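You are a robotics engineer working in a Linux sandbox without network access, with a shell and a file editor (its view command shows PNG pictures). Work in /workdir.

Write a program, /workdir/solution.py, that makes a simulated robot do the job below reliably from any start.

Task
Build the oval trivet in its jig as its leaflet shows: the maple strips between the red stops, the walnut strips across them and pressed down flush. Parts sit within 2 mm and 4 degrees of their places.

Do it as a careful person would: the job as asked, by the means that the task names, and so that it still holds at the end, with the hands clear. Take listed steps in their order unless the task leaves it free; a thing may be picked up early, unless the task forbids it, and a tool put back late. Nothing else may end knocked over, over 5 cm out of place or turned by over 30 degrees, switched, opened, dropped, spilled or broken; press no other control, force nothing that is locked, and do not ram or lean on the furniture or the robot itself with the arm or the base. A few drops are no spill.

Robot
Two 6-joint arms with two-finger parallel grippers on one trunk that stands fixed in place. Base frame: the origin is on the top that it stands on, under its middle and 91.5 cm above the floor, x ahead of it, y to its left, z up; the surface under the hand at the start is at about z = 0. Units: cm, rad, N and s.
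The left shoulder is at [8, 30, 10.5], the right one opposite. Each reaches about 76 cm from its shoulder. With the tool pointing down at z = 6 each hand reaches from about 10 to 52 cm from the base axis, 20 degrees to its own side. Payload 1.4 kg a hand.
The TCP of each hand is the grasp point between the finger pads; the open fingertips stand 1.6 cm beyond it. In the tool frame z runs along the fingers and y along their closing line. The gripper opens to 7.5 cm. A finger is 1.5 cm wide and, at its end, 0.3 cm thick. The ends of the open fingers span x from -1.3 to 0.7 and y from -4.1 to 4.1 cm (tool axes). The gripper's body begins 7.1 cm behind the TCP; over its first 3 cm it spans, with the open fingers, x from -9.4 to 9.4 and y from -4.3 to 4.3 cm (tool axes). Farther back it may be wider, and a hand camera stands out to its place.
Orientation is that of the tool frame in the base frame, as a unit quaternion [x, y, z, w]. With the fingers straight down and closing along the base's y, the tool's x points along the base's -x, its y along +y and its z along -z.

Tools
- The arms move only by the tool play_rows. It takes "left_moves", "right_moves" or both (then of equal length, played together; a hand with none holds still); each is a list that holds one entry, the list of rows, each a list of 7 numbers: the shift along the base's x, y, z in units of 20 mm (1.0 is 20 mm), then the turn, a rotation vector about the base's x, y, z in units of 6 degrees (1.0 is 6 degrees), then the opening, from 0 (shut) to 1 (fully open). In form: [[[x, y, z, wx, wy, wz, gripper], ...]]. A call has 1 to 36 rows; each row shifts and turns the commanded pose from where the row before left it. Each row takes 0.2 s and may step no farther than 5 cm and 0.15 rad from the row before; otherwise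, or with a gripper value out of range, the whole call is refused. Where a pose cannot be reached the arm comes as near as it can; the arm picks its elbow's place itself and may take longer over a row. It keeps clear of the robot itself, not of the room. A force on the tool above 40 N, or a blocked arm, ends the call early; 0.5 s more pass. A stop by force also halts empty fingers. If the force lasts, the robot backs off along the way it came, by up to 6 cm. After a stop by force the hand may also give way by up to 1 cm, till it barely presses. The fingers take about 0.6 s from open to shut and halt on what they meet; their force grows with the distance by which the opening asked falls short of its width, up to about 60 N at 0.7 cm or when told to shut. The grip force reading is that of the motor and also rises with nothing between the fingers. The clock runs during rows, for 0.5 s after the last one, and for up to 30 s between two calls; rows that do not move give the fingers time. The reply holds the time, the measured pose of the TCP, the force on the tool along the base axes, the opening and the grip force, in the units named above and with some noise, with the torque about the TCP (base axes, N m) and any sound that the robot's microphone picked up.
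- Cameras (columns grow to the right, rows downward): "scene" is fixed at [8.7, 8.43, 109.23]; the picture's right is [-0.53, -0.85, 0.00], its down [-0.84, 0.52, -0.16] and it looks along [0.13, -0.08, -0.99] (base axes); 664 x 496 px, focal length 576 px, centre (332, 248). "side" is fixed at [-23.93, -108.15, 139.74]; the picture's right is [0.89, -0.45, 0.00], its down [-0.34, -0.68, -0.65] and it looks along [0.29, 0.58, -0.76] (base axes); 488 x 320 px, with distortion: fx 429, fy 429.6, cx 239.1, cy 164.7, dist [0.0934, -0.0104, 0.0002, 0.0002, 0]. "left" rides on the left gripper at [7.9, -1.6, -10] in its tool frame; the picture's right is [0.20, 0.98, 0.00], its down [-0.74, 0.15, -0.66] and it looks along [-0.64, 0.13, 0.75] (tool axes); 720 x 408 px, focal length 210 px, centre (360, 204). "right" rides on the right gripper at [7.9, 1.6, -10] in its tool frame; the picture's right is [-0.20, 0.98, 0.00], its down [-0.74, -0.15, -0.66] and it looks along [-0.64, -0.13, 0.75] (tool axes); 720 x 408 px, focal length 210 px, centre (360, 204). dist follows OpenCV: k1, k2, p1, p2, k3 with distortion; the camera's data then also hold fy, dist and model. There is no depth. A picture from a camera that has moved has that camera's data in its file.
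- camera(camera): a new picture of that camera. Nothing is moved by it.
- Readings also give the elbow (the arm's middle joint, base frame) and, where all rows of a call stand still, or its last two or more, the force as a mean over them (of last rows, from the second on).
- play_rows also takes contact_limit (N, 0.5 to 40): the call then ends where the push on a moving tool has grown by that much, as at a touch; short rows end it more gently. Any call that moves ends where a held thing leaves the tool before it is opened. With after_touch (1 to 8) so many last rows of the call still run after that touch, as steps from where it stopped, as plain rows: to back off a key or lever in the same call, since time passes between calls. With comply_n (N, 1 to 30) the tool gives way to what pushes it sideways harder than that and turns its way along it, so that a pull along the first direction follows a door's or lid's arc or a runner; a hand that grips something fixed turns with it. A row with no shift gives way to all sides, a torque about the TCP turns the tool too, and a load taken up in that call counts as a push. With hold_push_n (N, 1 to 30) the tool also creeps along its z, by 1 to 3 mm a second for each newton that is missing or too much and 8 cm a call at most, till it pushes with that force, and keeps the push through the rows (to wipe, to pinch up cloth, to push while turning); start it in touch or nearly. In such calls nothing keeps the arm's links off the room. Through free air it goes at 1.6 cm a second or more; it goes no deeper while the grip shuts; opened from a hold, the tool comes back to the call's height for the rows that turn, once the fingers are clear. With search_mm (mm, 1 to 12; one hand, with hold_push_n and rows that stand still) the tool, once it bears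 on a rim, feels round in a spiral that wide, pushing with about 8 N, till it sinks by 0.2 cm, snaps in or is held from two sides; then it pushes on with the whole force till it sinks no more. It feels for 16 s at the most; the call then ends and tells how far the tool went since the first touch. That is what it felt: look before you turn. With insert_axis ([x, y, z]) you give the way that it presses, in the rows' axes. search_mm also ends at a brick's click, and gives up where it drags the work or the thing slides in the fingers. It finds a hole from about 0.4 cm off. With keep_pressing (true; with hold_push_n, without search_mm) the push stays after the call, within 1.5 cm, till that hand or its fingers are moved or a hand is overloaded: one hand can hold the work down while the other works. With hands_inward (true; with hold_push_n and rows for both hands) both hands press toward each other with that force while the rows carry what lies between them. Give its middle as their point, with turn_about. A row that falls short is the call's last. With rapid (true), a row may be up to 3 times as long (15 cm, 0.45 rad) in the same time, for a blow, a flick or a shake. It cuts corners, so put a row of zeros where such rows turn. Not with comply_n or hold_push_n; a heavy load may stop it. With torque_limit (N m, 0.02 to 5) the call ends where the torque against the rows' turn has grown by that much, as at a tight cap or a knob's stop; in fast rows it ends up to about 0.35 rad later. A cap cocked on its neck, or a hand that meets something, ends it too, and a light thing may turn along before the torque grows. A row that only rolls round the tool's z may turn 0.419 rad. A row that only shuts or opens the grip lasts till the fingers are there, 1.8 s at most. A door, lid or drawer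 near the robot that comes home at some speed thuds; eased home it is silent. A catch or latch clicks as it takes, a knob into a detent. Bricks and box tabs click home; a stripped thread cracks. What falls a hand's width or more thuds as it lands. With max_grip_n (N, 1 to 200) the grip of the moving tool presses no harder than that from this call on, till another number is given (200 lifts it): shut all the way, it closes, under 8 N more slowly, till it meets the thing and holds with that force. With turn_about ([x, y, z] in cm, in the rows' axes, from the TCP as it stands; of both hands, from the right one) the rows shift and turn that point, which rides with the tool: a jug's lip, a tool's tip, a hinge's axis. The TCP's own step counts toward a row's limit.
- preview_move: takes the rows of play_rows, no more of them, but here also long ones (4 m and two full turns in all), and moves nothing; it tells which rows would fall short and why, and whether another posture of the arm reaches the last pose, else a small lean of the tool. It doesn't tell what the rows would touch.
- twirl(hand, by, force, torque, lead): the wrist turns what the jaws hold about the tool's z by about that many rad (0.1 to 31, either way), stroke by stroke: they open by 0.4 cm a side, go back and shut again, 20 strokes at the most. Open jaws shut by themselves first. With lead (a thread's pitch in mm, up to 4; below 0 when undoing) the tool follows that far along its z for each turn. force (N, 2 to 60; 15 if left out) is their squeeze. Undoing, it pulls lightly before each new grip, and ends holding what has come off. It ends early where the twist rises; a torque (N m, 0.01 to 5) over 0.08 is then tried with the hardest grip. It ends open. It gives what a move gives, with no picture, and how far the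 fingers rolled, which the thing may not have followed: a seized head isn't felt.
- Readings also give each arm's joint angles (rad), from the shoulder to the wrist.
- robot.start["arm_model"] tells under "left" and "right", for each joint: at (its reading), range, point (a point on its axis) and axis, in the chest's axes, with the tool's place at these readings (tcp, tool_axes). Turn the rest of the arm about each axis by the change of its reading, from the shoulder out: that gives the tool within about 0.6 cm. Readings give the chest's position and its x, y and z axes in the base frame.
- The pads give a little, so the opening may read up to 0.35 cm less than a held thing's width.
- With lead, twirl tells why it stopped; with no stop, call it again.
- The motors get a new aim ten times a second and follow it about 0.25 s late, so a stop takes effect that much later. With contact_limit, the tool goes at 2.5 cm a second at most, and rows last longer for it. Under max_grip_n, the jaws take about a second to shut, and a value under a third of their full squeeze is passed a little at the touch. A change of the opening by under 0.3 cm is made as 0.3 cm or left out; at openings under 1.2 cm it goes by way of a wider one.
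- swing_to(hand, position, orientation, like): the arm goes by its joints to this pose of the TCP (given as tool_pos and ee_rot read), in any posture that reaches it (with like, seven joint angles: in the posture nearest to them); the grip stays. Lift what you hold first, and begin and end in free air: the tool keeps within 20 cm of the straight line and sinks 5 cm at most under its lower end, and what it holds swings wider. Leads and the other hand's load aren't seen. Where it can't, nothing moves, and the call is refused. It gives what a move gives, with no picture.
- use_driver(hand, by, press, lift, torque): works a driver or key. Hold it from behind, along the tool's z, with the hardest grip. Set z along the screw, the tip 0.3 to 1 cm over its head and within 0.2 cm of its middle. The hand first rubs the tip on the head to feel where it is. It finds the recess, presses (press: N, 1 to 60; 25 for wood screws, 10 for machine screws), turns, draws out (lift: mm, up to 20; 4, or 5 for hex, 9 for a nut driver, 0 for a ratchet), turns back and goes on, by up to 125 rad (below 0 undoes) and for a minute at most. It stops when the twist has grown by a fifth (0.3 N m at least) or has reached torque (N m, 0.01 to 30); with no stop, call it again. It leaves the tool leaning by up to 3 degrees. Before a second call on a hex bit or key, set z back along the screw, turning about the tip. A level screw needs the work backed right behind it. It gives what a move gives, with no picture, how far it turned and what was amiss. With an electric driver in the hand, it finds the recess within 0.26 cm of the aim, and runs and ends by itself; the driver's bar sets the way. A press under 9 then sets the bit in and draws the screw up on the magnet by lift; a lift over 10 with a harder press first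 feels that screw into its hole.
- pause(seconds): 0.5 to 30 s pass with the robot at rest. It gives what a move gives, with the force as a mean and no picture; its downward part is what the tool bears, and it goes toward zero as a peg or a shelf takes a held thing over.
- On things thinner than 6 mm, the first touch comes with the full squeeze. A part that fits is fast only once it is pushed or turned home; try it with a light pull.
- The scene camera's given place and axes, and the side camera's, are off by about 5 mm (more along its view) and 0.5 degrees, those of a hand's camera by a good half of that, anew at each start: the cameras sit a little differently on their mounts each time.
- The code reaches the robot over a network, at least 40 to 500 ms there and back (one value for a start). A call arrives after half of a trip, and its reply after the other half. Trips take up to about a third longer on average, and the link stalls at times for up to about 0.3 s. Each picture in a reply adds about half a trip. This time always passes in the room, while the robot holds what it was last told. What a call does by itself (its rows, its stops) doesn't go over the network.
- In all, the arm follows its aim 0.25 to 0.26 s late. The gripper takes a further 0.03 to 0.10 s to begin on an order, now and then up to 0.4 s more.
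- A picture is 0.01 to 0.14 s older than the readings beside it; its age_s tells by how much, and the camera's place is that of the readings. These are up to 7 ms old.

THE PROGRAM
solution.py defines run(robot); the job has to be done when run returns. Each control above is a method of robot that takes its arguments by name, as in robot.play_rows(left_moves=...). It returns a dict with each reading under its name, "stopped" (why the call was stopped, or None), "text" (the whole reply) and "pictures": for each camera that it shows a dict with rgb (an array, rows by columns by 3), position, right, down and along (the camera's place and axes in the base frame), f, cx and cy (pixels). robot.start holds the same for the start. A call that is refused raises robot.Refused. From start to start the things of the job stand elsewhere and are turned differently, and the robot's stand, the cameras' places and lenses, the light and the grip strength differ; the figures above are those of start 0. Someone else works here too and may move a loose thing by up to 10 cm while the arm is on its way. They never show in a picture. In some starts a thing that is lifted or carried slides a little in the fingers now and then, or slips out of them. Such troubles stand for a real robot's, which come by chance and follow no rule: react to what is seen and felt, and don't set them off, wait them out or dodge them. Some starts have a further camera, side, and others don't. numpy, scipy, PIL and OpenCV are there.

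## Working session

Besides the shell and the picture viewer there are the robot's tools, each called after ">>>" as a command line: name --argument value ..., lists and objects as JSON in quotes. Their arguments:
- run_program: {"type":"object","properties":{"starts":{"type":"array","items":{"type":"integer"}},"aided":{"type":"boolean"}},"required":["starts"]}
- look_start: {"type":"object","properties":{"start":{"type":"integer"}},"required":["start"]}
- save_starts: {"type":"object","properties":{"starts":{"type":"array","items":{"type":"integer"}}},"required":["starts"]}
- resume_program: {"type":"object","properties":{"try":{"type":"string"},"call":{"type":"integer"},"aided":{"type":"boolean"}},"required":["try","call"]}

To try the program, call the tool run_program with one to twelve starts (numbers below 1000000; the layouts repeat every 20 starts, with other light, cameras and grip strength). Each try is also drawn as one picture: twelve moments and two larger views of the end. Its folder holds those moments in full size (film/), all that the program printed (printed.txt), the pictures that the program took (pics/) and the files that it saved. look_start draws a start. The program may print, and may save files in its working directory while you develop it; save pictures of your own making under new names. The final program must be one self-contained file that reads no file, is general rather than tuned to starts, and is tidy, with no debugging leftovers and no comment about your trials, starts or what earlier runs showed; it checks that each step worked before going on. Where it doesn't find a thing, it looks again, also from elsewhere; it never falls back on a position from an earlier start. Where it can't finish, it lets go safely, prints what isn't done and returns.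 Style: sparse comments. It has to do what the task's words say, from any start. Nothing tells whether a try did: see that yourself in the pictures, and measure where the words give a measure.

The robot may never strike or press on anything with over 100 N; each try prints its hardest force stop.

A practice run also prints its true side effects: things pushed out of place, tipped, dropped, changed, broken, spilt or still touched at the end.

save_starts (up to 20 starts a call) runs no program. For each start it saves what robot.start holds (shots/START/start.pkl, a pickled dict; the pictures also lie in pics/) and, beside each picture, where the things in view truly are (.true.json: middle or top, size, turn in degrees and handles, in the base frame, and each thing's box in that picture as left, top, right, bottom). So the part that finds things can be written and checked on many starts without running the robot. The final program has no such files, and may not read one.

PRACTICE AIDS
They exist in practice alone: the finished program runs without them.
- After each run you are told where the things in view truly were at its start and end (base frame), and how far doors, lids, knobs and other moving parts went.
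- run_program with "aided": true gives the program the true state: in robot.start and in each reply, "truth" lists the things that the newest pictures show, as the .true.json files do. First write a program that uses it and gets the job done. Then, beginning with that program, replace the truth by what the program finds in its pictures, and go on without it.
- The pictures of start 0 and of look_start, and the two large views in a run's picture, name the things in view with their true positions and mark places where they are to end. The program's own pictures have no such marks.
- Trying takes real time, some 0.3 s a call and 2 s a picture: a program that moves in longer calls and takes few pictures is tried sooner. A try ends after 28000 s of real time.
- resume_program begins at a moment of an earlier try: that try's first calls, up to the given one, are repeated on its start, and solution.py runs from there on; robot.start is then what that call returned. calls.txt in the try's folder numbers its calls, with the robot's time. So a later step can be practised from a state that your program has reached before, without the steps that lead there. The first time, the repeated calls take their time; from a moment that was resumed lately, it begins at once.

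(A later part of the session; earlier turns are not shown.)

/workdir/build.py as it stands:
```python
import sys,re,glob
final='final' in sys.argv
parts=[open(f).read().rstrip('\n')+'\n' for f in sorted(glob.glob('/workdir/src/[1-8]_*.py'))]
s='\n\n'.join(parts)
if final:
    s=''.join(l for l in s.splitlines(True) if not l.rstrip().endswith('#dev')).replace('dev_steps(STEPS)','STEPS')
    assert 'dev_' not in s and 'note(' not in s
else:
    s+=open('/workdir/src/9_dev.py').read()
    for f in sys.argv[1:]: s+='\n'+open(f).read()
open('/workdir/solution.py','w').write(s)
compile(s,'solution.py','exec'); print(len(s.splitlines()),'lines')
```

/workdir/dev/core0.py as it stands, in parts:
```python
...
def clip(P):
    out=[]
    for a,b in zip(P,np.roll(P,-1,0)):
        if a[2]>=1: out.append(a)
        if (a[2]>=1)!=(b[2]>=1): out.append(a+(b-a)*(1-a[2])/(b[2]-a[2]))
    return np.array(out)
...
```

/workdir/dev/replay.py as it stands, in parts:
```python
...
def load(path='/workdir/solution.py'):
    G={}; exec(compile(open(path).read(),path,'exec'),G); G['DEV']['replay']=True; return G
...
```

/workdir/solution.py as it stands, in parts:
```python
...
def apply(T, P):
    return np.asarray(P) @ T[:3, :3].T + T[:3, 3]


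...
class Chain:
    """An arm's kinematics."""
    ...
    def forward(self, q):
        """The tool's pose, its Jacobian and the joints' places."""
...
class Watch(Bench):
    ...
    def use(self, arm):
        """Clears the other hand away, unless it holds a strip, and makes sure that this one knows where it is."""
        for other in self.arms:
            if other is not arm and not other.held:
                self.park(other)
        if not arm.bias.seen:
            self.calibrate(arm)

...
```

```bash
cd /workdir && cat src/5_eyes.py
```

```text
# ---------------------------------------------------------------- looking

class Watch(Bench):
    """Keeps the bench and the hands' poses up to date from pictures."""

    def __init__(self, robot):
        super().__init__()
        self.robot = robot
        self.arms = [Arm(robot, side) for side in ("left", "right")]
        self.scene = None

    def rest(self, arm, inward=0.0, radius=24):
        base = arm.chain.points[0]
        bearing = -np.sign(base[1]) * inward * DEG
        return tool_pose((base[0] + radius * np.cos(bearing), base[1] + radius * np.sin(bearing), 12), bearing, 5 * DEG)

    def nearest(self, strip):
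        """Both arms, the nearer first; over the jig the left is meant for maple and the right for walnut."""
        side = apply(inv(self.jig.T), strip.T[:3, 3])[1] + (10 if strip.wood == MAPLE else -10)
        return self.arms if side > 0 else self.arms[::-1]

    def travel(self, arm, T, opening=None):
        """Up, across and down to a pose."""
        near = np.linalg.norm(apply(T, TIP)[:2] - arm.tip[:2]) < 1
        lift = [] if near else [raised(P, max(8 - apply(P, TIP)[2], 0)) for P in (arm.T, T)]
        arm.move(*lift, T, opening=opening)

    def park(self, arm):
        if not arm.parked:
            self.travel(arm, self.rest(arm))
            arm.parked = True

    def use(self, arm):
        """Clears the other hand away, unless it holds a strip, and makes sure that this one knows where it is."""
        for other in self.arms:
            if other is not arm and not other.held:
                self.park(other)
        if not arm.bias.seen:
            self.calibrate(arm)

    # ------------------------------------------------------------ the scene camera

    def hidden(self, view):
        """The pixels that the arms hide."""
        mask = np.zeros((view.height, view.width), np.float32)
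        for arm in self.arms:
            joints = arm.chain.forward(arm.chain.solve(arm.reading)[0])[2]
            line = np.vstack([joints[:5], apply(arm.reading, [(-4, 0, -9), (6, 0, -11), (-1, 0, -2)])])
            for a, b in zip(line, line[1:]):
                thickness = 12 * view.f / apply(inv(view.T), (a + b) / 2)[2]
                cv2.line(mask, *(tuple(map(int, view.project(p))) for p in (a, b)), 1, int(thickness))
        return mask

    def scene_view(self, stance):
        """A scene picture with the arms swung inward by so many degrees."""
        for arm in self.arms if stance is not None else ():
            self.travel(arm, self.rest(arm, stance, 28 if stance < 10 else 22))
        view = View(self.robot.camera(camera="scene")["pictures"]["scene"])
        view.free = 1 - self.hidden(view)
        if self.scene is not None:
            view.T = self.scene
        return view

    def locate_jig(self, view):
        """Finds the jig in a scene picture; the first find also places the board and corrects the camera."""
        T = find_jig(view)
        if T is None:
            return
        if self.scene is None:
            self.jig.T = self.board.T = T
            view.fit([self.jig, self.board], slack(0.7, 0.7, 1, 0.5, 0.5, 0.5), (4, 3, 2, 2))
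            self.scene = view.T
        elif np.linalg.norm(difference(T, self.jig.T) * (1, 1, 1, 12, 12, 12)) > 0.7:
            found = Body(self.jig.shape, T, slack(0.4, 0.4, *[1e-3] * 3, 2))
            view.fit([found, Body(self.board.shape, self.board.T)], reaches=(3, 2, 2))
            self.jig.T = found.T if found.match > 0.4 else self.jig.T

    def hand_views(self):
        """Steep pictures of the board from the hand cameras."""
        for arm in self.arms:
            self.use(arm)
            side = np.sign(arm.chain.points[0, 1])
            for x, y in itertools.product((-3, 8, 18), (28, 8)):
                tip = apply(self.board.T, (x, side * y, 13))
                poses = [tool_pose(tip, 0, lean * DEG) for lean in (0, 10, 20)]
                for T in [T for T in poses if arm.reaches(T)][:1]:
                    self.travel(arm, T, OPEN)
                    view = self.look(arm)
                    view.free = np.zeros((view.height, view.width), np.float32)
                    view.free[:155, 150:-150] = 1
                    yield view

    def survey(self, views):
        """Finds all loose strips in a top view put together from several pictures."""
        points = plan_points(self.board.T, (-22, 21, -52, 52), 2.7)
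        sums, shown, camera = {MAPLE: 0, WALNUT: 0}, 0, 0
        for view in views:
            view.classify(view.board_grey([self.jig, self.board]) if not view.maps else view.grey)
            uv, drawing = view.project(points), Drawing(view, [self.jig])
            known = cv2.dilate(np.isin(drawing.material, RED)[drawing.label].astype(np.float32), np.ones((5, 5)))
            free = sample(view.free * (1 - known), uv)
            shown, camera = shown + free, camera + free[..., None] * view.T[:3, 3]
            for wood in sums:
                sums[wood] = sums[wood] + free * sample(view.maps[wood], uv)
        self.loose = []
        on_board = self.ground(points) > 0
        for wood in sums:
            unknown = shown < 0.5
            for step in self.done:
                if step[0] == wood:
                    x, y, _ = np.moveaxis(np.abs(apply(inv(self.goal(step)), points)), -1, 0)
                    unknown |= (x < step[1] / 2 + 0.7) & (y < 1.2)
            gain = 2 if wood == WALNUT else np.float32(0.6 + 0.4 * on_board)
            plan = np.minimum(gain * sums[wood] / (shown + 1e-3), 1)
            dev_plan(plan, unknown)  #dev
            wanted = [step[1] for step in STEPS if step[0] == wood and step not in self.done]
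            for length, middle, yaw in find_bars(plan, unknown.astype(np.float32), points, wanted):
                strip = Strip(wood, length)
                self.settle(strip, middle, yaw)
                ray = middle - camera.sum((0, 1)) / shown.sum()
                self.settle(strip, middle + ray * (strip.T[2, 3] + 0.6 - middle[2]) / ray[2], yaw)
                self.loose.append(strip)
        dev_survey(self)  #dev

    def survey_scene(self, stances):
        views = [self.scene_view(stance) for stance in stances]
        for view in views:
            view.T = view.T if self.scene is None else self.scene
            self.locate_jig(view)
        if self.scene is None:
            raise Setback("the jig was not found")
        for view in views:
            view.T = self.scene
        self.survey(views)

    # ------------------------------------------------------------ the hand cameras

    def models(self, arm):
        """Bodies for all that a hand camera may see."""
        bodies = {strip: Body(strip.shape, strip.T, strip.slack) for strip in self.loose}
        if arm.held:
            bodies[arm.held] = Body(arm.held.shape, inv(arm.mount) @ arm.hold, HELD, rides=True)
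        for other in self.arms:
            if other is not arm and other.held:
                bodies["other hand"] = Body(HAND, inv(arm.T @ arm.mount) @ other.T, rides=True)
        fingers = Body(finger_shape(arm.held.size[1] if arm.held else arm.width), inv(arm.mount), rides=True)
        return {**bodies, "board": self.board, "jig": self.jig, "fingers": fingers}

    def align(self, view, bodies, spread, coarse):
        """Fits the camera's pose, and returns the share of the standing bodies' edges that then match."""
        standing = [body for body in bodies if not body.rides]
        if coarse:
            view.T = inv(view.search(bodies, standing, view.T, spread)) @ view.T
        view.fit(bodies, spread, (6, 4, 3, 2, 2))
        return sum(b.match * b.samples for b in standing) / (sum(b.samples for b in standing) + 1)

    def look(self, arm):
        """Takes a picture and updates the hand's pose and the strips in view."""
        view, spread = arm.view()
        bodies = self.models(arm)
        models = list(bodies.values())
        grey = view.board_grey(models)
        arm.grey = arm.grey if grey is None else grey
        view.classify(arm.grey)
        start, tries = [thing.T for thing in [view] + models], []
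        for widen in (2, 8, 30):
            quality = self.align(view, models, widen * spread, widen > 2 or np.trace(spread[:3, :3]) > 0.4 ** 2)
            tries.append((quality, [dict(vars(thing)) for thing in [view] + models]))
            for thing, T in zip([view] + models, start):
                thing.T = T
            if quality > 0.6:
                break
        quality, states = max(tries, key=lambda x: x[0])
        if quality < 0.3:
            raise Setback("the hand camera doesn't recognise the bench")
        for thing, state in zip([view] + models, states):
            vars(thing).update(state)
        dev_look(self, arm, view, bodies, start[0], spread, [round(x[0], 2) for x in tries])  #dev
        arm.learn(view)
        for strip in self.loose:
            strip.match = bodies[strip].match
            if strip.match > 0.45 and bodies[strip].samples > 40:
                strip.T = bodies[strip].T
        if arm.held:
            self.track_held(arm, view, bodies[arm.held], models)
        return view

    def track_held(self, arm, view, body, models):
        """Follows a strip that has slid in the fingers."""
        others = [Body(b.shape, b.T, rides=b.rides) for b in models if b is not body]
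        kept, slid = (Body(body.shape, view.T @ body.T, room) for room in (HELD, SLID))
        about = frame(arm.tip, slid.T[:3, :3])
        slid.T = view.search([slid] + others, [slid], about, slack(0.7, 0.03, 0.4, 0.5, 6, 0.5)) @ slid.T
        scores = view.compare([kept, slid], others)
        note("  slid?", round(kept.match, 2), round(slid.match, 2), round(scores[1] - scores[0], 2), fmt(difference(inv(kept.T) @ slid.T, np.eye(4))))  #dev
        best = slid if scores[1] > scores[0] + 0.15 else kept
        arm.hold = inv(arm.T) @ best.T
        arm.held.T, arm.held.match = best.T, best.match

    def calibrate(self, arm):
        """Finds the fingers in the hand camera's picture, and the camera over the jig."""
        middle = self.jig.T[:3, 3]
        bearing = arm.chain.bearing(middle)
        for back, height in ((6, 12), (3, 10), (9, 13)):
            tip = middle + (-back * np.cos(bearing), -back * np.sin(bearing), height)
            self.travel(arm, tool_pose(tip, bearing, 15 * DEG), OPEN)
            view, spread = arm.view()
            fits = []
            for shift in np.vstack([np.zeros(3), np.eye(3), -np.eye(3)]) * (0.3, 0.3, 0.6):
                T = pose(shift) @ inv(arm.given_mount)
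                fits.append(Body(finger_shape(arm.width), T, slack(1, 1, 1, 0.3, 0.3, 0.3), rides=True))
                view.fit(fits[-1:], reaches=(8, 5, 3, 3, 4, 3, 2, 2))
            fingers, seen = max(fits, key=lambda b: b.match), find_jig(view)
            note("fingers", arm.side, [round(b.match, 2) for b in fits], fmt(difference(inv(fingers.T), arm.given_mount)), seen is not None)  #dev
            if fingers.match < 0.5 or seen is None:
                continue
            arm.mount = inv(fingers.T)
            before = view.T  #dev
            view.T = self.jig.T @ inv(seen) @ view.T
            bodies = self.models(arm)
            models = list(bodies.values())
            arm.grey = view.board_grey(models)
            view.classify(arm.grey)
            self.align(view, models, 2 * spread, True)
            view.fit(models, 2 * spread, (4, 2, 2))
            dev_look(self, arm, view, bodies, before, spread, [])  #dev
            if self.jig.match > 0.5:
                return arm.learn(view)
        raise Setback(f"the {arm.side} hand camera doesn't find the jig")

    def viewpoint(self, strip, arms, height=6.0, turns=(55, 35, 80, 0)):
        """An arm and a pose from which its camera sees a strip obliquely from end to end."""
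        middle = strip.T[:3, 3]
        for turn, arm, lean in itertools.product(turns, arms, (10, 20, 0, 30, -10)):
            back = lean / 10 - 0.5 + max(strip.length / 2 * np.cos(turn * DEG) - 6.5, 0)
            yaws = heading(strip.T) + np.array([turn, -turn, 180 + turn, 180 - turn]) * DEG
            for yaw in sorted(yaws, key=lambda yaw: -np.cos(yaw - arm.chain.bearing(middle)))[:2]:
                T = tool_pose(apply(pose(middle, (0, 0, yaw)), (-back, 0, height)), yaw, lean * DEG)
                if arm.reaches(T):
                    return arm, T
        raise Setback("no hand can get over the strip")

    def observe(self, strip, arms, **options):
        """Looks at a strip. Returns the arm, its view, and fixed bodies for everything else."""
        arm, T = self.viewpoint(strip, arms, **options)
        self.use(arm)
        self.travel(arm, T, OPEN)
        view = self.look(arm)
        return arm, view, [Body(b.shape, b.T, rides=b.rides) for key, b in self.models(arm).items() if key is not strip]

    def inspect(self, strip, goal):
        """Tries a strip's model on each of its four sides, and in its goal if it is near; keeps the best."""
        arm, view, others = self.observe(strip, self.nearest(strip))
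        middle, yaw, guesses = strip.T[:3, 3], heading(strip.T), []
        if np.abs(strip.miss(goal)[:3]).max() < 1.5:
            guesses += [(0, Body(strip_shape(strip.wood, strip.length, 0), raised(goal, z), LANDED)) for z in (0, 0.8)]
        for strip.roll in range(4):
            heights = set()
            for topmost in (False, True):
                self.settle(strip, middle, yaw, topmost)
                if strip.T[2, 3] not in heights:
                    heights.add(strip.T[2, 3])
                    body = Body(strip.shape, strip.T, strip.slack)
                    body.T = view.search([body] + others, [body], body.T, body.slack + slack(0.7, 0.4, 0, 0, 0, 0)) @ body.T
                    guesses.append((strip.roll, body))
        rolls, bodies = zip(*guesses)
        scores = view.compare(bodies, others)
        if rolls[scores.argmax()] or bodies[scores.argmax()].match < 0.75:
            note("  first", *(f"{r}:{b.match:.2f}={x - max(scores):.2f}" for (r, b), x in zip(guesses, scores)))  #dev
            guesses += [(roll, Body(body.shape, body.T, body.slack)) for roll, body in guesses]
            for _, body in guesses[len(bodies):]:
                for step, count in (((0, 0.2, 0), 4), ((0.35, 0, 0), 11), ((0, 0.2, 0), 2)):
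                    view.scan(body, others, step, count)
            scores = view.compare([body for _, body in guesses], others)
        note("  rolls", *(f"{r}:{b.match:.2f}/{b.samples}/{b.tint:.2f}={x - max(scores):.2f}" for (r, b), x in zip(guesses, scores)))  #dev
        strip.roll, body = guesses[np.argmax(scores)]
        view.scan(body, others, (PITCH, 0, 0), 2)
        view.fit([body] + others, reaches=(3, 2, 2))
        strip.T, strip.slack = body.T, body.slack
        dev_draw(view, [body] + others, "x")  #dev
        if body.match < 0.45 or body.tint < 0.5 or body.samples < 30:
            raise Setback("the strip is not where it was seen")
        return arm
```

```bash
cd /workdir && cat src/6_job.py src/9_dev.py
```

```text
# ---------------------------------------------------------------- the job

CARRY = 6.9
SHAKE = np.array([0.25, 0.25, 1.2 * DEG])
SHAKES = np.array([(1, 0, 1), (0, 1, -1), (-1, 0, 1), (0, -1, -1), (1, 0, -1), (0, 1, 1), (-1, 0, -1), (0, -1, 1), (0, 0, 0)])
Grip = collections.namedtuple("Grip", "arm tool room")


class Job(Watch):
    def __init__(self, robot):
        super().__init__(robot)
        self.presses = 0

    def grips(self, strip, leans=(20, 10, 0, 30)):
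        """The ways to take a strip that an arm reaches, best first. `tool` is in the strip's frame."""
        depth = 1.2 if strip.wood == MAPLE and strip.roll % 2 == 0 else 0.75
        choices = []
        for flip, along in itertools.product((np.eye(4), FLIP), strip.teeth):
            tip = (along - 0.1, 0, strip.size[2] / 2 - depth)
            room = self.finger_room(strip, strip.T @ flip, tip)
            end_unseen = max(along + strip.length / 2 - 8.5, 0) * (strip.wood == WALNUT)
            cost = abs(along + 1) / 3 + end_unseen + 12 * max(0.5 - room.min(), 0)
            choices += [(cost + rank, flip @ tool_pose(tip, 0, lean * DEG), room) for rank, lean in enumerate(leans)]
        for (_, tool, room), arm in itertools.product(sorted(choices, key=lambda c: c[0]), self.nearest(strip)):
            if arm.reaches(strip.T @ tool, raised(strip.T @ tool, max(CARRY - strip.T[2, 3], 2.5))):
                yield Grip(arm, tool, room.clip(0.15))

    def facing(self, arm, tool, goal):
        """The goal, or the goal turned end for end, to which an arm can bring a strip held at `tool`."""
        for T in (goal, goal @ FLIP):
            if arm.reaches(T @ tool, raised(T @ tool, CARRY - T[2, 3])):
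                return T
        return None

    def take(self, strip, grip, least_match=0.35):
        """Steers the fingers round a strip and closes them."""
        arm, (plus, minus) = grip.arm, grip.room
        aim = grip.tool @ pose((0, (plus - minus) / 2, 0))
        note("take", arm.side, fmt(difference(grip.tool, tool_pose((0, 0, 0)))), grip.room)  #dev
        self.use(arm)
        self.travel(arm, raised(strip.T @ aim, 2.2), strip.size[1] + plus + minus)
        for height in (2.2, 0):
            for attempt in range(4):
                if attempt or not height:
                    arm.move(raised(strip.T @ aim, height), stride=1.0)
                self.look(arm)
                if strip.match < least_match:
                    raise Setback("the strip has moved")
                error = np.abs(difference(inv(strip.T) @ raised(arm.T, -height), aim))
                note("  take error", height, fmt(error), round(strip.match, 2))  #dev
                if error[1] < 0.5 * grip.room.min() and (height or error[0] < 0.25 and error[2] < 0.15):
                    break
            else:
                if error[2] > 0.4:
                    raise Setback("the fingers can't get down beside the strip")
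        arm.grip(0)
        note("  width", arm.width, "lag", fmt(arm.lag))  #dev
        if abs(arm.width + 0.1 - strip.size[1]) > 0.3:
            raise Setback("the strip isn't between the fingers")
        off = difference(grip.tool @ inv(arm.T) @ strip.T, np.eye(4))
        arm.held, arm.hold = strip, inv(grip.tool) @ pose(off[:3] * (1, 0, 1), off[3:] * (0, 1, 0))
        self.loose.remove(strip)

    def carry(self, arm, T):
        """Lifts the held strip, and brings it level to a pose at carrying height above T."""
        here = arm.T @ arm.hold
        level = pose((*here[:2, 3], max(CARRY, here[2, 3] + 1.5)), (0, 0, heading(here)))
        lift = [raised(arm.T, 1.0), level @ inv(arm.hold)] if here[2, 3] < 9 else []
        arm.move(*lift, raised(T, CARRY - T[2, 3]) @ inv(arm.hold), stride=3.0)
        self.look_held(arm)

    def look_held(self, arm):
        if arm.width < 0.6:
            raise Setback("the strip has slipped out")
        self.look(arm)

    def release(self, arm, room):
        """Opens the fingers, rises, and counts the strip as loose again."""
        strip = arm.held
        arm.move(arm.T, touching=True, wait=0)
        arm.grip(strip.size[1] + 1.2)
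        strip.T, strip.slack, arm.held = arm.T @ arm.hold, room, None
        self.loose.append(strip)
        arm.move(raised(arm.T, 3.0), stride=1.0)

    def put_down(self, arm):
        """Sets the held strip on a free part of the board, within reach of the arm that should lay it."""
        strip, tool = arm.held, inv(arm.hold)
        usual = tool_pose((-1.7, 0, 0), 0, 20 * DEG)
        arms = self.arms if strip.wood == MAPLE else self.arms[::-1]
        layer = max(arms, key=lambda arm: self.facing(arm, usual, self.goal(self.step)) is not None)
        near = self.jig.T[:3, 3] + (0, 0.5 * layer.chain.points[0, 1], 0)
        for spot in self.free_spots(strip, near)[::3]:
            T = self.facing(arm, tool, spot)
            if T is not None and self.facing(layer, usual, spot) is not None:
                break
        else:
            raise Setback("there is no room to put the strip down")
        note("put down at", T[:3, 3].round(1), round(heading(T) / DEG))  #dev
        self.carry(arm, T)
        arm.move(raised(T, 0.8) @ inv(arm.hold), stride=1.5)
        self.look_held(arm)
        arm.move(raised(T, -0.3) @ inv(arm.hold), stride=0.4, touching=True)
        self.release(arm, LYING)
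        self.settle(strip, strip.T[:3, 3], heading(strip.T))

    def meeting(self, strip, grip):
        """How one hand can offer a strip to the other in mid-air, a quarter turn nearer upright.

        Returns the taker, the giver's pose, the turn, and where along the strip the taker should grip."""
        taker = self.arms[grip.arm is self.arms[0]]
        side = np.sign(taker.chain.points[0, 1])
        middle = np.array([34, 7 * side, 14])
        for turns, flip in itertools.product((1, -1), (np.eye(4), FLIP)):
            T = pose(middle, (0, 0, taker.chain.bearing(middle))) @ flip @ quarter(turns) @ grip.tool
            ahead = apply(flip @ grip.tool, TIP)[0]
            if (strip.roll + turns) % 4 != 2 and ahead > 1 and T[1, 2] * side > 0 and grip.arm.reaches(T):
                return taker, T, turns, min(strip.teeth, key=lambda tooth: abs(ahead - 2 * PITCH - tooth))
        return None

    def turn_over(self, strip):
        """Gives a strip a quarter turn about its length by passing it from one hand to the other."""
        for grip in self.grips(strip, leans=(0, 10, 20)):
            meeting = self.meeting(strip, grip)
            if meeting:
                break
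        else:
            return self.shift(strip)
        giver, (taker, T, turns, along) = grip.arm, meeting
        self.use(taker)
        self.take(strip, grip)
        giver.move(raised(giver.T, 1.0), raised(giver.T, 9 - giver.tip[2]), T, stride=3.0)
        if giver.width < 0.6:
            raise Setback("the strip has slipped out")
        offered = Strip(strip.wood, strip.length, giver.T @ giver.hold @ quarter(-turns))
        offered.roll, offered.slack = (strip.roll + turns) % 4, LEANING
        self.loose.append(offered)
        try:
            self.receive(taker, offered, along)
        except Setback:
            self.loose.remove(offered)
            taker.grip(4.0)
            taker.move(raised(taker.T, 3.0), stride=2.0)
            self.park(taker)
            raise
        giver.held = None
        giver.grip(3.5)
        giver.move(giver.T @ pose((0, 0, -5)), stride=2.0)
        self.park(giver)
        self.put_down(taker)

    def receive(self, arm, strip, along):
        """Finds the strip that the other hand offers, and grips it."""
        _, view, others = self.observe(strip, [arm], turns=(30, 0))
        rivals = [Body(strip.shape, strip.T, LEANING) for _ in range(3)]
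        for body, spread in zip(rivals[1:], (0.6, 1.5)):
            body.T = view.search([body] + others, [body], body.T, slack(*[spread] * 3, 3, 3, 3)) @ body.T
        body = rivals[np.argmax(view.compare(rivals, others))]
        note("  offered", [round(b.match, 2) for b in rivals], round(body.match, 2), round(body.tint, 2), fmt(difference(body.T, strip.T)))  #dev
        dev_draw(view, [body] + others, "x")  #dev
        if body.match < 0.35:
            raise Setback("the offered strip can't be seen")
        strip.T = body.T
        for flip, lean in itertools.product((np.eye(4), FLIP), (20, 30, 10)):
            tool = flip @ tool_pose((along, 0, strip.size[2] / 2 - 1.0), 0, lean * DEG)
            if arm.reaches(strip.T @ tool, raised(strip.T @ tool, 2.2)):
                return self.take(strip, Grip(arm, tool, np.array([1.0, 1.0])), least_match=0)
        raise Setback("the offered strip is out of reach")

    def shift(self, strip):
        """Moves a strip to where it can be taken better."""
        for grip in self.grips(strip):
            self.take(strip, grip)
            return self.put_down(grip.arm)
        raise Setback("no hand can take the strip")

    def steer(self, arm, goal):
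        """Looks at the held strip over its goal in the jig's frame, and returns how far off it is."""
        self.look_held(arm)
        if self.jig.match < 0.35:
            raise Setback("the jig is not where it was seen")
        return arm.held.miss(self.jig.T @ goal)

    def hover(self, arm, goal):
        for _ in range(4):
            arm.move(self.jig.T @ goal @ inv(arm.hold), stride=1.0)
            miss = self.steer(arm, goal)
            note("  hover miss", miss.round(2), dev_truth(self, arm, self.jig.T @ goal))  #dev
            if (np.abs(miss) < (0.13, 0.15, 0.15, 0.3, 0.3)).all():
                return

    def lay(self, arm, goal):
        """Lowers the held strip into its stops or notches, easing it in under light pressure, and lets go."""
        self.carry(arm, self.jig.T @ goal)
        clear, low, enough = (1.0, 0.15, 0.33) if arm.held.wood == MAPLE else (2.2, 0.45, 0.65)
        for _ in range(3):
            self.hover(arm, raised(goal, clear))
            nudge, height, shakes = np.zeros(3), low, [np.zeros(3)]
            for _ in range(5):
                aims = [pose((x, y, height), (0, 0, yaw)) for x, y, yaw in nudge + shakes]
                arm.move(*(self.jig.T @ goal @ aim @ inv(arm.hold) for aim in aims), stride=0.6, touching=True)
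                miss = self.steer(arm, goal)
                note("  down", miss.round(2), "lag", fmt(arm.lag), arm.force, dev_truth(self, arm, self.jig.T @ goal))  #dev
                if miss[3:].mean() < enough and miss[3:].max() < enough + 0.4 * (arm.held.wood == WALNUT):
                    return self.release(arm, LANDED)
                if np.abs(miss[:3]).max() > 0.7:
                    break
                nudge = np.clip(nudge - (miss[0], miss[1:3].mean(), (miss[2] - miss[1]) / arm.held.length), -2 * SHAKE, 2 * SHAKE)
                height, shakes = miss[3:].mean() - 0.4, SHAKE * SHAKES
            arm.move(raised(arm.T, clear + 0.3 - miss[3:].mean()), stride=1.0)
        raise Setback("the strip won't go in")

    def press(self, arm, strip, goal):
        """Presses a walnut strip down with the closed fingertips, at its middle or near its higher end."""
        a, b = strip.miss(goal)[3:]
        along = 0 if abs(a - b) < 0.3 else np.sign(b - a) * (strip.length / 2 - 3)
        for lean, flip in itertools.product((20, 10, 30, 0), (np.eye(4), FLIP)):
            T = goal @ pose((along, 0, HIGH / 2)) @ flip @ tool_pose((0, 0, 0.2), 0, lean * DEG)
            if arm.reaches(T, raised(T, 3)):
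                break
        else:
            raise Setback("the strip is out of reach")
        self.travel(arm, raised(T, 2.0), 0)
        self.look(arm)
        self.presses += 1
        arm.move(raised(T, max(a + b, 0) / 2 - 0.7), stride=0.6, touching=True)
        note("  pressed lag", fmt(arm.lag), arm.force)  #dev
        arm.move(raised(T, 2.5), stride=1.0, wait=0)

    def sits(self, strip, step, height=0.3):
        miss = np.abs(strip.miss(self.goal(step)))
        note("  sits?", strip.miss(self.goal(step)).round(2), round(strip.match, 2), dev_truth(self, None, self.goal(step)))  #dev
        return not strip.roll and miss[0] < 0.3 and miss[1:3].max() < 0.25 and miss[3:].max() < height

    def advance(self, step):
        """Looks at a step's strip and does the next thing that it needs."""
        alike = [s for s in self.loose if (s.wood, s.length) == step[:2]]
        if not alike:
            raise Setback("the strip was not found")
        strip = min(alike, key=lambda s: np.linalg.norm(s.T[:2, 3] - self.goal(step)[:2, 3]))
        for _ in range(3):
            roll, T = strip.roll, strip.T
            arm = self.inspect(strip, self.goal(step))
            if strip.roll == roll and np.abs(strip.miss(T)[:3]).max() < 1.2:
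                break
        if strip.roll:
            self.turn_over(strip)
        elif self.sits(strip, step) and (strip.wood == MAPLE or self.presses):
            self.loose.remove(strip)
            self.record(self.done + [step])
            self.presses = 0
        elif strip.wood == WALNUT and self.presses < 3 and self.sits(strip, step, 1.2):
            self.press(arm, strip, self.goal(step))
        else:
            self.presses = 0
            for grip in self.grips(strip):
                goal = self.facing(grip.arm, grip.tool, self.goal(step))
                if goal is not None and abs(apply(grip.tool, TIP)[0]) < strip.length / 2 - 1:
                    goal = inv(self.jig.T) @ goal
                    self.take(strip, grip)
                    return self.lay(grip.arm, goal)
            self.shift(strip)

    def audit(self):
        """Looks over the laid strips; any that no longer sits in its place counts as loose again."""
        laid = {step: Strip(*step[:2], self.goal(step)) for step in self.done}
        middle = Strip(*STEPS[0][:2], self.goal(STEPS[0]))
        arm, view, _ = self.observe(middle, self.nearest(laid[self.done[-1]]), height=9.0, turns=(45, 25, 0))
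        bodies = [Body(strip.shape, self.goal(step), LANDED) for step, strip in laid.items()]
        self.record([])
        view.fit(bodies + [Body(b.shape, b.T, rides=b.rides) for b in self.models(arm).values()], reaches=(4, 3, 2, 2))
        dev_draw(view, bodies + list(self.models(arm).values()), "x")  #dev
        for (step, strip), body in zip(laid.items(), bodies):
            strip.T, strip.slack, strip.match = body.T, LANDED, body.match
            if body.samples < 25 or self.sits(strip, step, 0.4) and body.match > 0.4:
                self.record(self.done + [step])
            else:
                note("AUDIT flags", step)  #dev
                self.loose.append(strip)

    def recover(self, count):
        """Empties the hands and finds everything anew, from other viewpoints each time."""
        for arm in self.arms:
            if arm.held:
                arm.grip(0)
                if arm.width > 0.6:
                    self.put_down(arm)
                arm.held = None
            elif arm.opening < 1:
                arm.grip(3.0)
        if count % 3 == 0 and count and self.scene is not None:
            self.survey(list(self.hand_views()))
        else:
            self.survey_scene([(None, 55), (-5, 55), (25, -5, 50)][count % 3])

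    def build(self):
        """Works through the leaflet. What is laid is checked again after each layer and each setback."""
        tries, setbacks, lost, checked = collections.Counter(), 0, True, None
        while True:
            step = self.step
            tries[step] += 1
            if tries[step] > 40:
                raise Unfinished
            try:
                if lost:
                    self.recover(setbacks)
                    lost, checked = False, None
                elif checked is None or checked != self.done and step in (STEPS[len(MAPLE_ROWS)], None):
                    if self.done:
                        self.audit()
                    checked = self.done
                elif step is None:
                    return
                else:
                    note("STEP", step)  #dev
                    self.advance(step)
                    setbacks = 0
            except Setback as problem:
                note("SETBACK", problem)  #dev
                print("Looking again:", problem)
                setbacks, lost = setbacks + 1, True

    def withdraw(self):
        """Sets down whatever is still held, and takes both hands out of the way."""
        for arm in self.arms:
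            try:
                if arm.held:
                    arm.move(raised(arm.T, BOARD_TOP + 1 - arm.tip[2]), stride=0.5, touching=True)
                    self.release(arm, LEANING)
                self.park(arm)
            except Setback as problem:
                print(f"The {arm.side} hand can't withdraw: {problem}")


def run(robot):
    robot = dev_robot(robot)  #dev
    job = Job(robot)
    try:
        job.build()
    except Unfinished:
        missing = [f"{length} cm {'maple' if wood == MAPLE else 'walnut'} in row {row:+g}"
                   for wood, length, row in STEPS if (wood, length, row) not in job.done]
        print("Not done:", ", ".join(missing) or "the last check of the trivet")
    job.withdraw()

import os, pickle, time, traceback
DEV = dict(n=0, truth=None, t=0, draw=True, replay=False)
def fmt(d):
    d = np.asarray(d); return "[" + " ".join(f"{x:.2f}" for x in d[:3]) + " | " + " ".join(f"{x / DEG:.1f}" for x in d[3:]) + "]"
def note(*a):
    line = f"{DEV['n']:3d} " + " ".join(str(x) for x in a)
    if DEV['replay']: print(line)
    else:
        with open("log.txt", "a") as f: f.write(line + "\n")
def dev_sound(reply):
    for l in reply["text"].split("\n"):
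        if not l.startswith(("t:", "left", "right", "chest", "stop", "truth")): note("TEXT", l[:150])
def dev_steps(s): return s
class DevRobot:
    def __init__(s, robot):
        s.r = robot; s.start = robot.start; s.Refused = robot.Refused; s.keep("start", robot.start)
    def keep(s, name, reply):
        if reply.get("truth"): DEV['truth'] = reply["truth"]
        out = dict(reply); out["pictures"] = {k: {**p, "rgb": cv2.imencode(".png", np.asarray(p["rgb"]), [cv2.IMWRITE_PNG_COMPRESSION, 1])[1]} for k, p in reply.get("pictures", {}).items()}
        with open("log.pkl", "ab") as f: pickle.dump((name, out), f)
    def __getattr__(s, name):
        def call(**kw):
            DEV['n'] += 1; reply = getattr(s.r, name)(**kw); s.keep(name, reply); return reply
        return call
def dev_robot(robot):
    return robot if DEV['replay'] else DevRobot(robot)
def dev_things():
    T = DEV['truth']
    if T is None: return []
    return T["things"] if isinstance(T, dict) else T
def dev_truth(job, arm, goal):
    things = dev_things(); jig = [t for t in things if "jig" in t["name"]]
    if jig: DEV['jig'] = np.array(jig[0]["centre"]) * (1, 1, 0)
    if not things or 'jig' not in DEV: return ""
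    g = apply(inv(job.jig.T), goal[:3, 3]) + DEV['jig']
    t = min((t for t in things if "strip" in t["name"] and ("maple" in t["name"]) == (abs(goal[0, 0]) < .5)), key=lambda t: np.linalg.norm(np.array(t["centre"]) - g), default=None)
    return "" if t is None else f"TRUE {(np.array(t['centre']) - g).round(2)} yaw {t['yaw']} tilt {t['tilt']}"
def dev_plan(plan, unknown):
    DEV.setdefault('plans', []).append(np.dstack([unknown * 120, plan * 255, plan * 255]).astype('u1')[::-1, ::-1])
    if len(DEV['plans']) == 2:
        os.makedirs("ov", exist_ok=True); cv2.imwrite(f"ov/{DEV['n']:03d}_plan.png", np.vstack(DEV.pop('plans')))
def dev_survey(job):
    note("survey kit", job.jig.T[:2, 3].round(2), round(heading(job.jig.T) / DEG), *(f"{s.length}:{apply(inv(job.jig.T), s.T[:3, 3]).round(1)}@{(heading(s.T) / DEG + 90) % 180 - 90:.0f}" for s in job.loose))
def dev_draw(view, models, name, zoom=1.5):
    if not DEV['draw']: return
    im = cv2.resize(((view.rgb[..., ::-1] / 255) ** 0.75 * 255).astype('u1'), None, fx=zoom, fy=zoom, interpolation=cv2.INTER_CUBIC)
    D = Drawing(view, models)
    for i, b in enumerate(models):
        P = D.outline(i)[0]
        col = (0, 255, 255) if b.rides else (255, 255, 0) if b.slack is None else (255, 0, 255)
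        for u, v in (view.pixels(P) + .5) * zoom - .5: im[int(round(v)), int(round(u))] = col
    cv2.putText(im, str(DEV['n']), (4, 14), 0, 0.5, (0, 255, 255), 1)
    os.makedirs("ov", exist_ok=True); cv2.imwrite(f"ov/{DEV['n']:03d}_{name}.jpg", im, [cv2.IMWRITE_JPEG_QUALITY, 92, cv2.IMWRITE_JPEG_SAMPLING_FACTOR, cv2.IMWRITE_JPEG_SAMPLING_FACTOR_444])
def dev_look(job, arm, view, bodies, before, spread, tries):
    d = difference(view.T @ inv(arm.mount), before @ inv(arm.mount))
    ms = " ".join(f"{k if isinstance(k, str) else ('H' if k is arm.held else '') + str(int(k.length))}:{b.match:.2f}/{b.samples}" for k, b in bodies.items() if b.samples > 60 or b.rides)
    note("    look", arm.side[0], fmt(d), f"sd {np.sqrt(np.trace(spread[:3, :3])):.2f}", *tries, ms, *(["hold", fmt(difference(arm.mount @ bodies[arm.held].T, arm.hold))] if arm.held else []))
    if 'looks' in DEV: DEV['looks'][DEV['n']] = (view, view.T.copy(), {k: Body(b.shape, b.T.copy(), b.slack, b.rides) for k, b in bodies.items()}, spread, before, arm.held)
    if DEV['draw']: dev_draw(view, list(bodies.values()), arm.side)
_run = run
def run(robot):
    t = time.process_time()
    try: _run(robot)
    except Exception:
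        if DEV['replay']: raise
        note(traceback.format_exc()); print(traceback.format_exc()[-400:])
    note("cpu", round(time.process_time() - t))
```

```bash
cd /workdir && cat dev/x_preview.py && python3 - <<'E'
import pickle, collections, re
D=pickle.load(open('runs/017_start4/preview.pkl','rb'))
print(len(D))
c=collections.Counter(re.sub(r'[-\d.]+','#',d[4])[:260] for d in D)
for k,v in c.most_common(15): print(v,k)
E
```

```text
def run(robot):
    job = Job(robot); rng = np.random.default_rng(0); out = []
    for arm in job.arms:
        s = np.sign(arm.chain.points[0, 1]); n = 0
        while n < 300:
            tip = (rng.uniform(12, 32), s * rng.uniform(8, 48), rng.uniform(1.5, 12))
            T = tool_pose(tip, rng.uniform(-120, 120) * DEG, rng.choice([-10, 0, 10, 20, 30]) * DEG)
            q, room = arm.chain.solve(T)
            cam = apply(T, (8.5, 0, -11))
            if room < 4 * DEG or np.linalg.norm(cam - (8, s * 30, 8)) > 17 and rng.random() > 0.08: continue
            steps = arm.leg(arm.reading, T, 14)
            rows = [[*map(float, st / ([2] * 3 + [6 * DEG] * 3)), 1.0] for st in steps]
            try: text = robot.preview_move(**{arm.side + "_moves": [rows]})["text"]
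            except robot.Refused as e: text = "REFUSED " + str(e)
            out.append((arm.side, T, q, len(rows), text)); n += 1
    pickle.dump(out, open("preview.pkl", "wb"))
    print(out[0][-1][-400:])
600
448 every row is in reach
50 left hand would fall short: row # (row #: the arm would meet the robot's body; short by # cm and # rad; no clear posture reaches the last pose from here; it does with the tool turned by [#, #, #] rad about the base axes)
40 right hand would fall short: row # (row #: the arm would meet the robot's body; short by # cm and # rad; no clear posture reaches the last pose from here; it does with the tool turned by [#, #, #] rad about the base axes)
13 right hand would fall short: row # (row #: the arm would meet the robot's body; short by # cm and # rad; no clear posture reaches the last pose from here)
12 left hand would fall short: row #, # (row #: the arm would meet the robot's body; short by # cm and # rad; no clear posture reaches the last pose from here)
10 right hand would fall short: row #, # (row #: the arm would meet the robot's body; short by # cm and # rad; no clear posture reaches the last pose from here)
9 left hand would fall short: row #, # (row #: the arm would meet the robot's body; short by # cm and # rad; no clear posture reaches the last pose from here; it does with the tool turned by [#, #, #] rad about the base axes)
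8 right hand would fall short: row #, # (row #: the arm would meet the robot's body; short by # cm and # rad; no clear posture reaches the last pose from here; it does with the tool turned by [#, #, #] rad about the base axes)
6 left hand would fall short: row # (row #: the arm would meet the robot's body; short by # cm and # rad; no clear posture reaches the last pose from here)
2 right hand would fall short: row # (row #: the arm would meet the robot's body; short by # cm and # rad; another posture of the arm reaches the last pose)
1 left hand would fall short: row #, #, # (row #: the arm would meet the robot's body; short by # cm and # rad; no clear posture reaches the last pose from here)
1 left hand would fall short: row # (row #: the arm would meet the robot's body; short by # cm and # rad; another posture of the arm reaches the last pose)
```

```bash
cd /workdir && python3 build.py && cat > dev/t_self.py <<'E'
import pickle, sys, numpy as np
sys.path.insert(0,'/workdir')
import solution as S
from solution import *
D=pickle.load(open('runs/017_start4/preview.pkl','rb'))
st=pickle.load(open('shots/4/start.pkl','rb'))
ch={s:Chain(st,s) for s in ('left','right')}
print(ch['left'].points.round(1), ch['left'].axes.round(2), ch['left'].limits.round(2))
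bad=np.array(['short' in d[4] for d in D])
old=np.array([np.linalg.norm(apply(d[1],(8.5,0,-11))-ch[d[0]].points[1]) for d in D])
for th in (8,9,10,11,12,13,14): print(th,'missed',(bad&(old>th)).sum(),'lost',(~bad&(old<=th)).sum())
Q=np.array([d[2] for d in D])
import matplotlib; matplotlib.use('Agg'); import matplotlib.pyplot as plt
f,a=plt.subplots(2,3,figsize=(16,10)); a=a.ravel()
for k,(i,j) in enumerate([(1,2),(2,3),(1,3),(3,4),(4,5),(2,5)]):
    a[k].scatter(Q[:,i],Q[:,j],c=np.where(bad,'r','g'),s=10); a[k].set_title(f'{i} {j}')
plt.savefig('view/p.png',dpi=70)
E
python3 dev/t_self.py
```

```text
1513 lines
[[ 6.  30.   6.4]
 [ 8.  30.  10.5]
 [19.1 29.9 34.5]
 [44.2 29.8 37.2]
 [48.2 29.8 29.8]
 [44.2 29.8 26.2]] [[ 0.  0. -1.]
 [ 0.  1.  0.]
 [ 0.  1.  0.]
 [ 0.  1.  0.]
 [ 1. -0.  0.]
 [-0.  0.  1.]] [[-2.58  3.02]
 [-1.54  2.06]
 [ 0.03  3.05]
 [-1.54  1.54]
 [ 0.03  3.11]
 [-2.06  2.06]]
8 missed 87 lost 20
9 missed 69 lost 47
10 missed 56 lost 79
11 missed 45 lost 127
12 missed 28 lost 172
13 missed 18 lost 236
14 missed 9 lost 285Traceback (most recent call last):
  File "/workdir/dev/t_self.py", line 13, in <module>
    import matplotlib; matplotlib.use('Agg'); import matplotlib.pyplot as plt
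    ^^^^^^^^^^^^^^^^^
ModuleNotFoundError: No module named 'matplotlib'
```

```bash
cd /workdir && cat > dev/t_self.py <<'E'
import pickle, sys, numpy as np, re
sys.path.insert(0,'/workdir')
from solution import *
D=pickle.load(open('runs/017_start4/preview.pkl','rb'))
st=pickle.load(open('shots/4/start.pkl','rb'))
ch={s:Chain(st,s) for s in ('left','right')}
bad=np.array(['short' in d[4] for d in D])
Q=np.array([d[2] for d in D]); side=np.array([1 if d[0]=='left' else -1 for d in D])
def scat(x,y,name):
    im=np.full((330,420,3),255,'u1')
    u=(20+380*(x-x.min())/np.ptp(x)).astype(int); v=(310-280*(y-y.min())/np.ptp(y)).astype(int)
    for a,b,c in zip(u,v,bad): cv2.circle(im,(int(a),int(b)),2,(0,0,255) if c else (0,160,0),-1)
    cv2.putText(im,f'{name} x {x.min():.1f}..{x.max():.1f} y {y.min():.1f}..{y.max():.1f}',(4,14),0,.42,(0,0,0))
    return im
P=np.array([apply(d[1],(0,0,0)) for d in D]); P[:,1]*=side
C=np.array([apply(d[1],(7.9,0,-10)) for d in D]); C[:,1]*=side
ims=[scat(Q[:,i],Q[:,j],f'q{i} q{j}') for i,j in [(1,2),(2,3),(1,3),(0,2)]]+[scat(P[:,0],P[:,1],'tcp'),scat(C[:,0],C[:,1],'cam'),scat(np.hypot(C[:,0]-6,C[:,1]-30),C[:,2],'cam r z'),scat(Q[:,2],Q[:,5],'q2 q5'),scat(Q[:,3],Q[:,5],'q3 q5')]
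cv2.imwrite('view/p.png',np.vstack([np.hstack(ims[k:k+3]) for k in (0,3,6)]))
E
python3 dev/t_self.py
```

```text
(no output)
```

View /workdir/view/p.png

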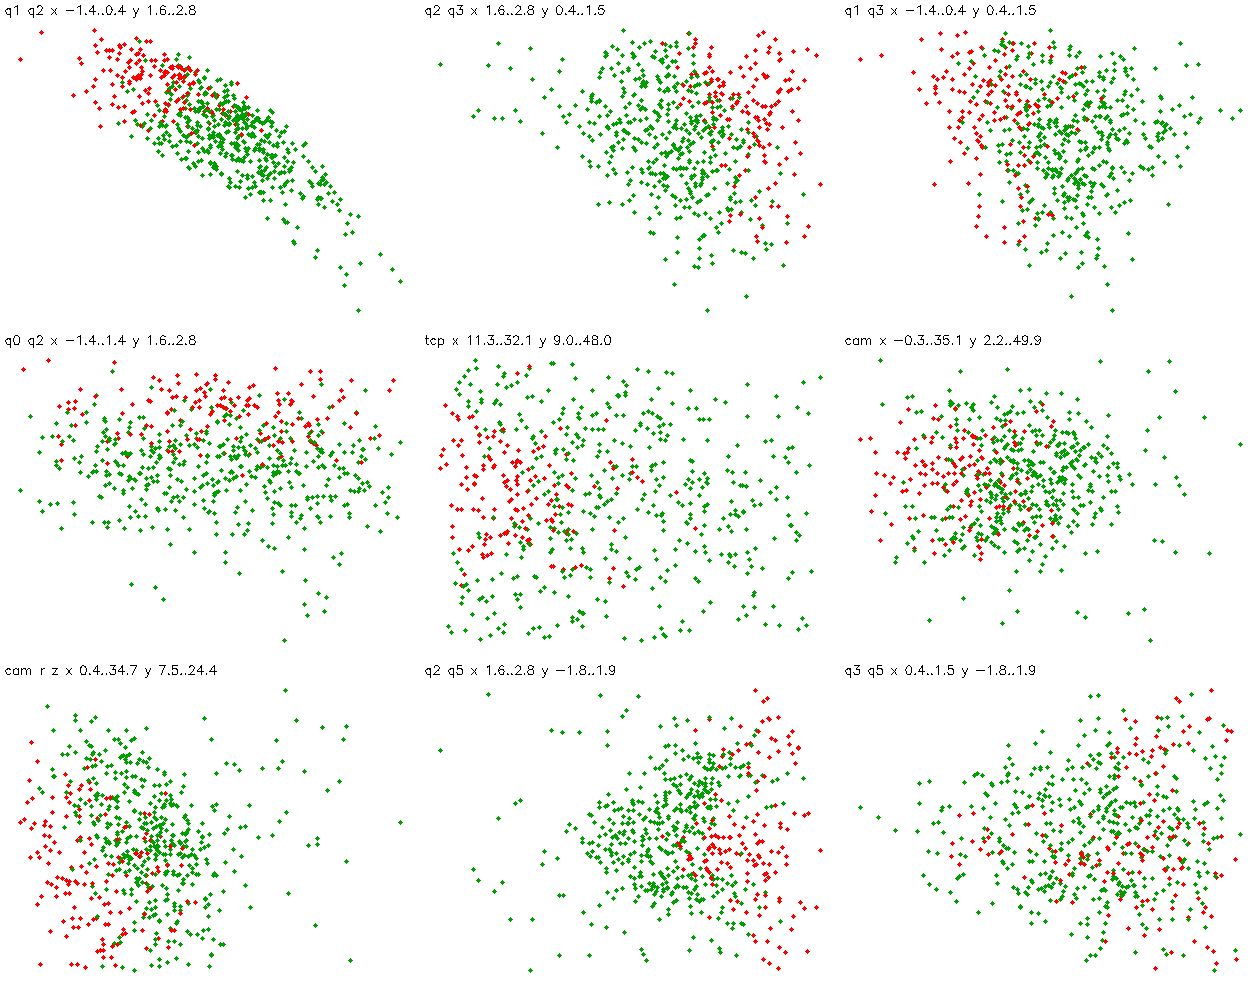

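```bash
cd /workdir && cat > dev/t_self2.py <<'E'
import pickle, sys, numpy as np, re
sys.path.insert(0,'/workdir')
from solution import *
from scipy.optimize import minimize
D=pickle.load(open('runs/017_start4/preview.pkl','rb'))
st=pickle.load(open('shots/4/start.pkl','rb'))
ch={s:Chain(st,s) for s in ('left','right')}
bad=np.array(['short' in d[4] for d in D])
side=np.array([1 if d[0]=='left' else -1 for d in D])
T=np.array([d[1] for d in D]); J=np.array([ch[d[0]].forward(d[2])[2] for d in D])
def seg(P,A,B):
    t=np.clip(((P-A)*(B-A)).sum(-1)/((B-A)**2).sum(-1),0,1); return np.linalg.norm(P-A-t[:,None]*(B-A),axis=-1)
def pt(p): 
    p=np.array(p)*np.c_[np.ones(len(D)),-side,np.ones(len(D))]
    return np.einsum('nij,nj->ni',T[:,:3,:3],p)+T[:,:3,3]
base=J[:,0]*(1,1,0)
def feats(kind,x):
    P=pt(x[:3])
    if kind=='col': return seg(P,base,base+(0,0,x[4]))-x[3]
    if kind=='sh': return np.linalg.norm(P-J[:,1]-(0,0,x[4]-10),axis=1)-x[3]
    if kind=='up': return seg(P,J[:,1],J[:,2])-x[3]
rng=np.random.default_rng(0)
def loss(f): return np.logaddexp(0,np.where(bad,f,-f)*2).sum()
res={}
import itertools
for kinds in [('col',),('sh',),('up',),('col','col'),('col','up'),('sh','sh'),('sh','up'),('col','sh')]:
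    best=None
    for k in range(6):
        x0=np.concatenate([[rng.uniform(-9,9),0,rng.uniform(-14,0),9,10] for _ in kinds])
        F=lambda x: np.min([feats(kd,x[5*i:5*i+5]) for i,kd in enumerate(kinds)],0)
        r=minimize(lambda x: loss(F(x)),x0,method='BFGS',options=dict(maxiter=80))
        if best is None or r.fun<best.fun: best=r
    f=F(best.x); print(kinds,round(best.fun),best.x.round(1),'missed',(bad&(f>0)).sum(),'lost',(~bad&(f<=0)).sum(),'margin',f[bad].max().round(1))
E
python3 dev/t_self2.py
```

```text
('col',) 112 [ 1.5  0.6 -9.7 13.1  9.1] missed 22 lost 18 margin 2.5
('sh',) 111 [  1.3   0.5 -10.2  10.9  10.5] missed 23 lost 19 margin 2.3
('up',) 109 [  1.    0.5 -11.2  11.4  10. ] missed 25 lost 23 margin 2.2
('col', 'col') 48 [ -2.5   0.1  -2.9  13.4   6.3   8.1   2.  -11.2   7.7  12. ] missed 14 lost 12 margin 1.0
('col', 'up') 41 [ -3.1  -0.   -4.1  13.7   7.    7.1   1.9 -12.4   7.1  10. ] missed 8 lost 9 margin 0.8
('sh', 'sh') 52 [ -2.3   0.1  -3.5  11.3   7.1   6.6   1.7 -11.7   6.9  12.6] missed 13 lost 13 margin 0.8
('sh', 'up') 41 [ -2.9  -0.   -4.6  11.5   7.8   7.2   2.  -12.6   7.1  10. ] missed 7 lost 5 margin 0.8
('col', 'sh') 48 [  8.    2.  -11.3   7.7  12.1  -2.5   0.   -3.1  11.4   6.6] missed 12 lost 11 margin 1.0
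```

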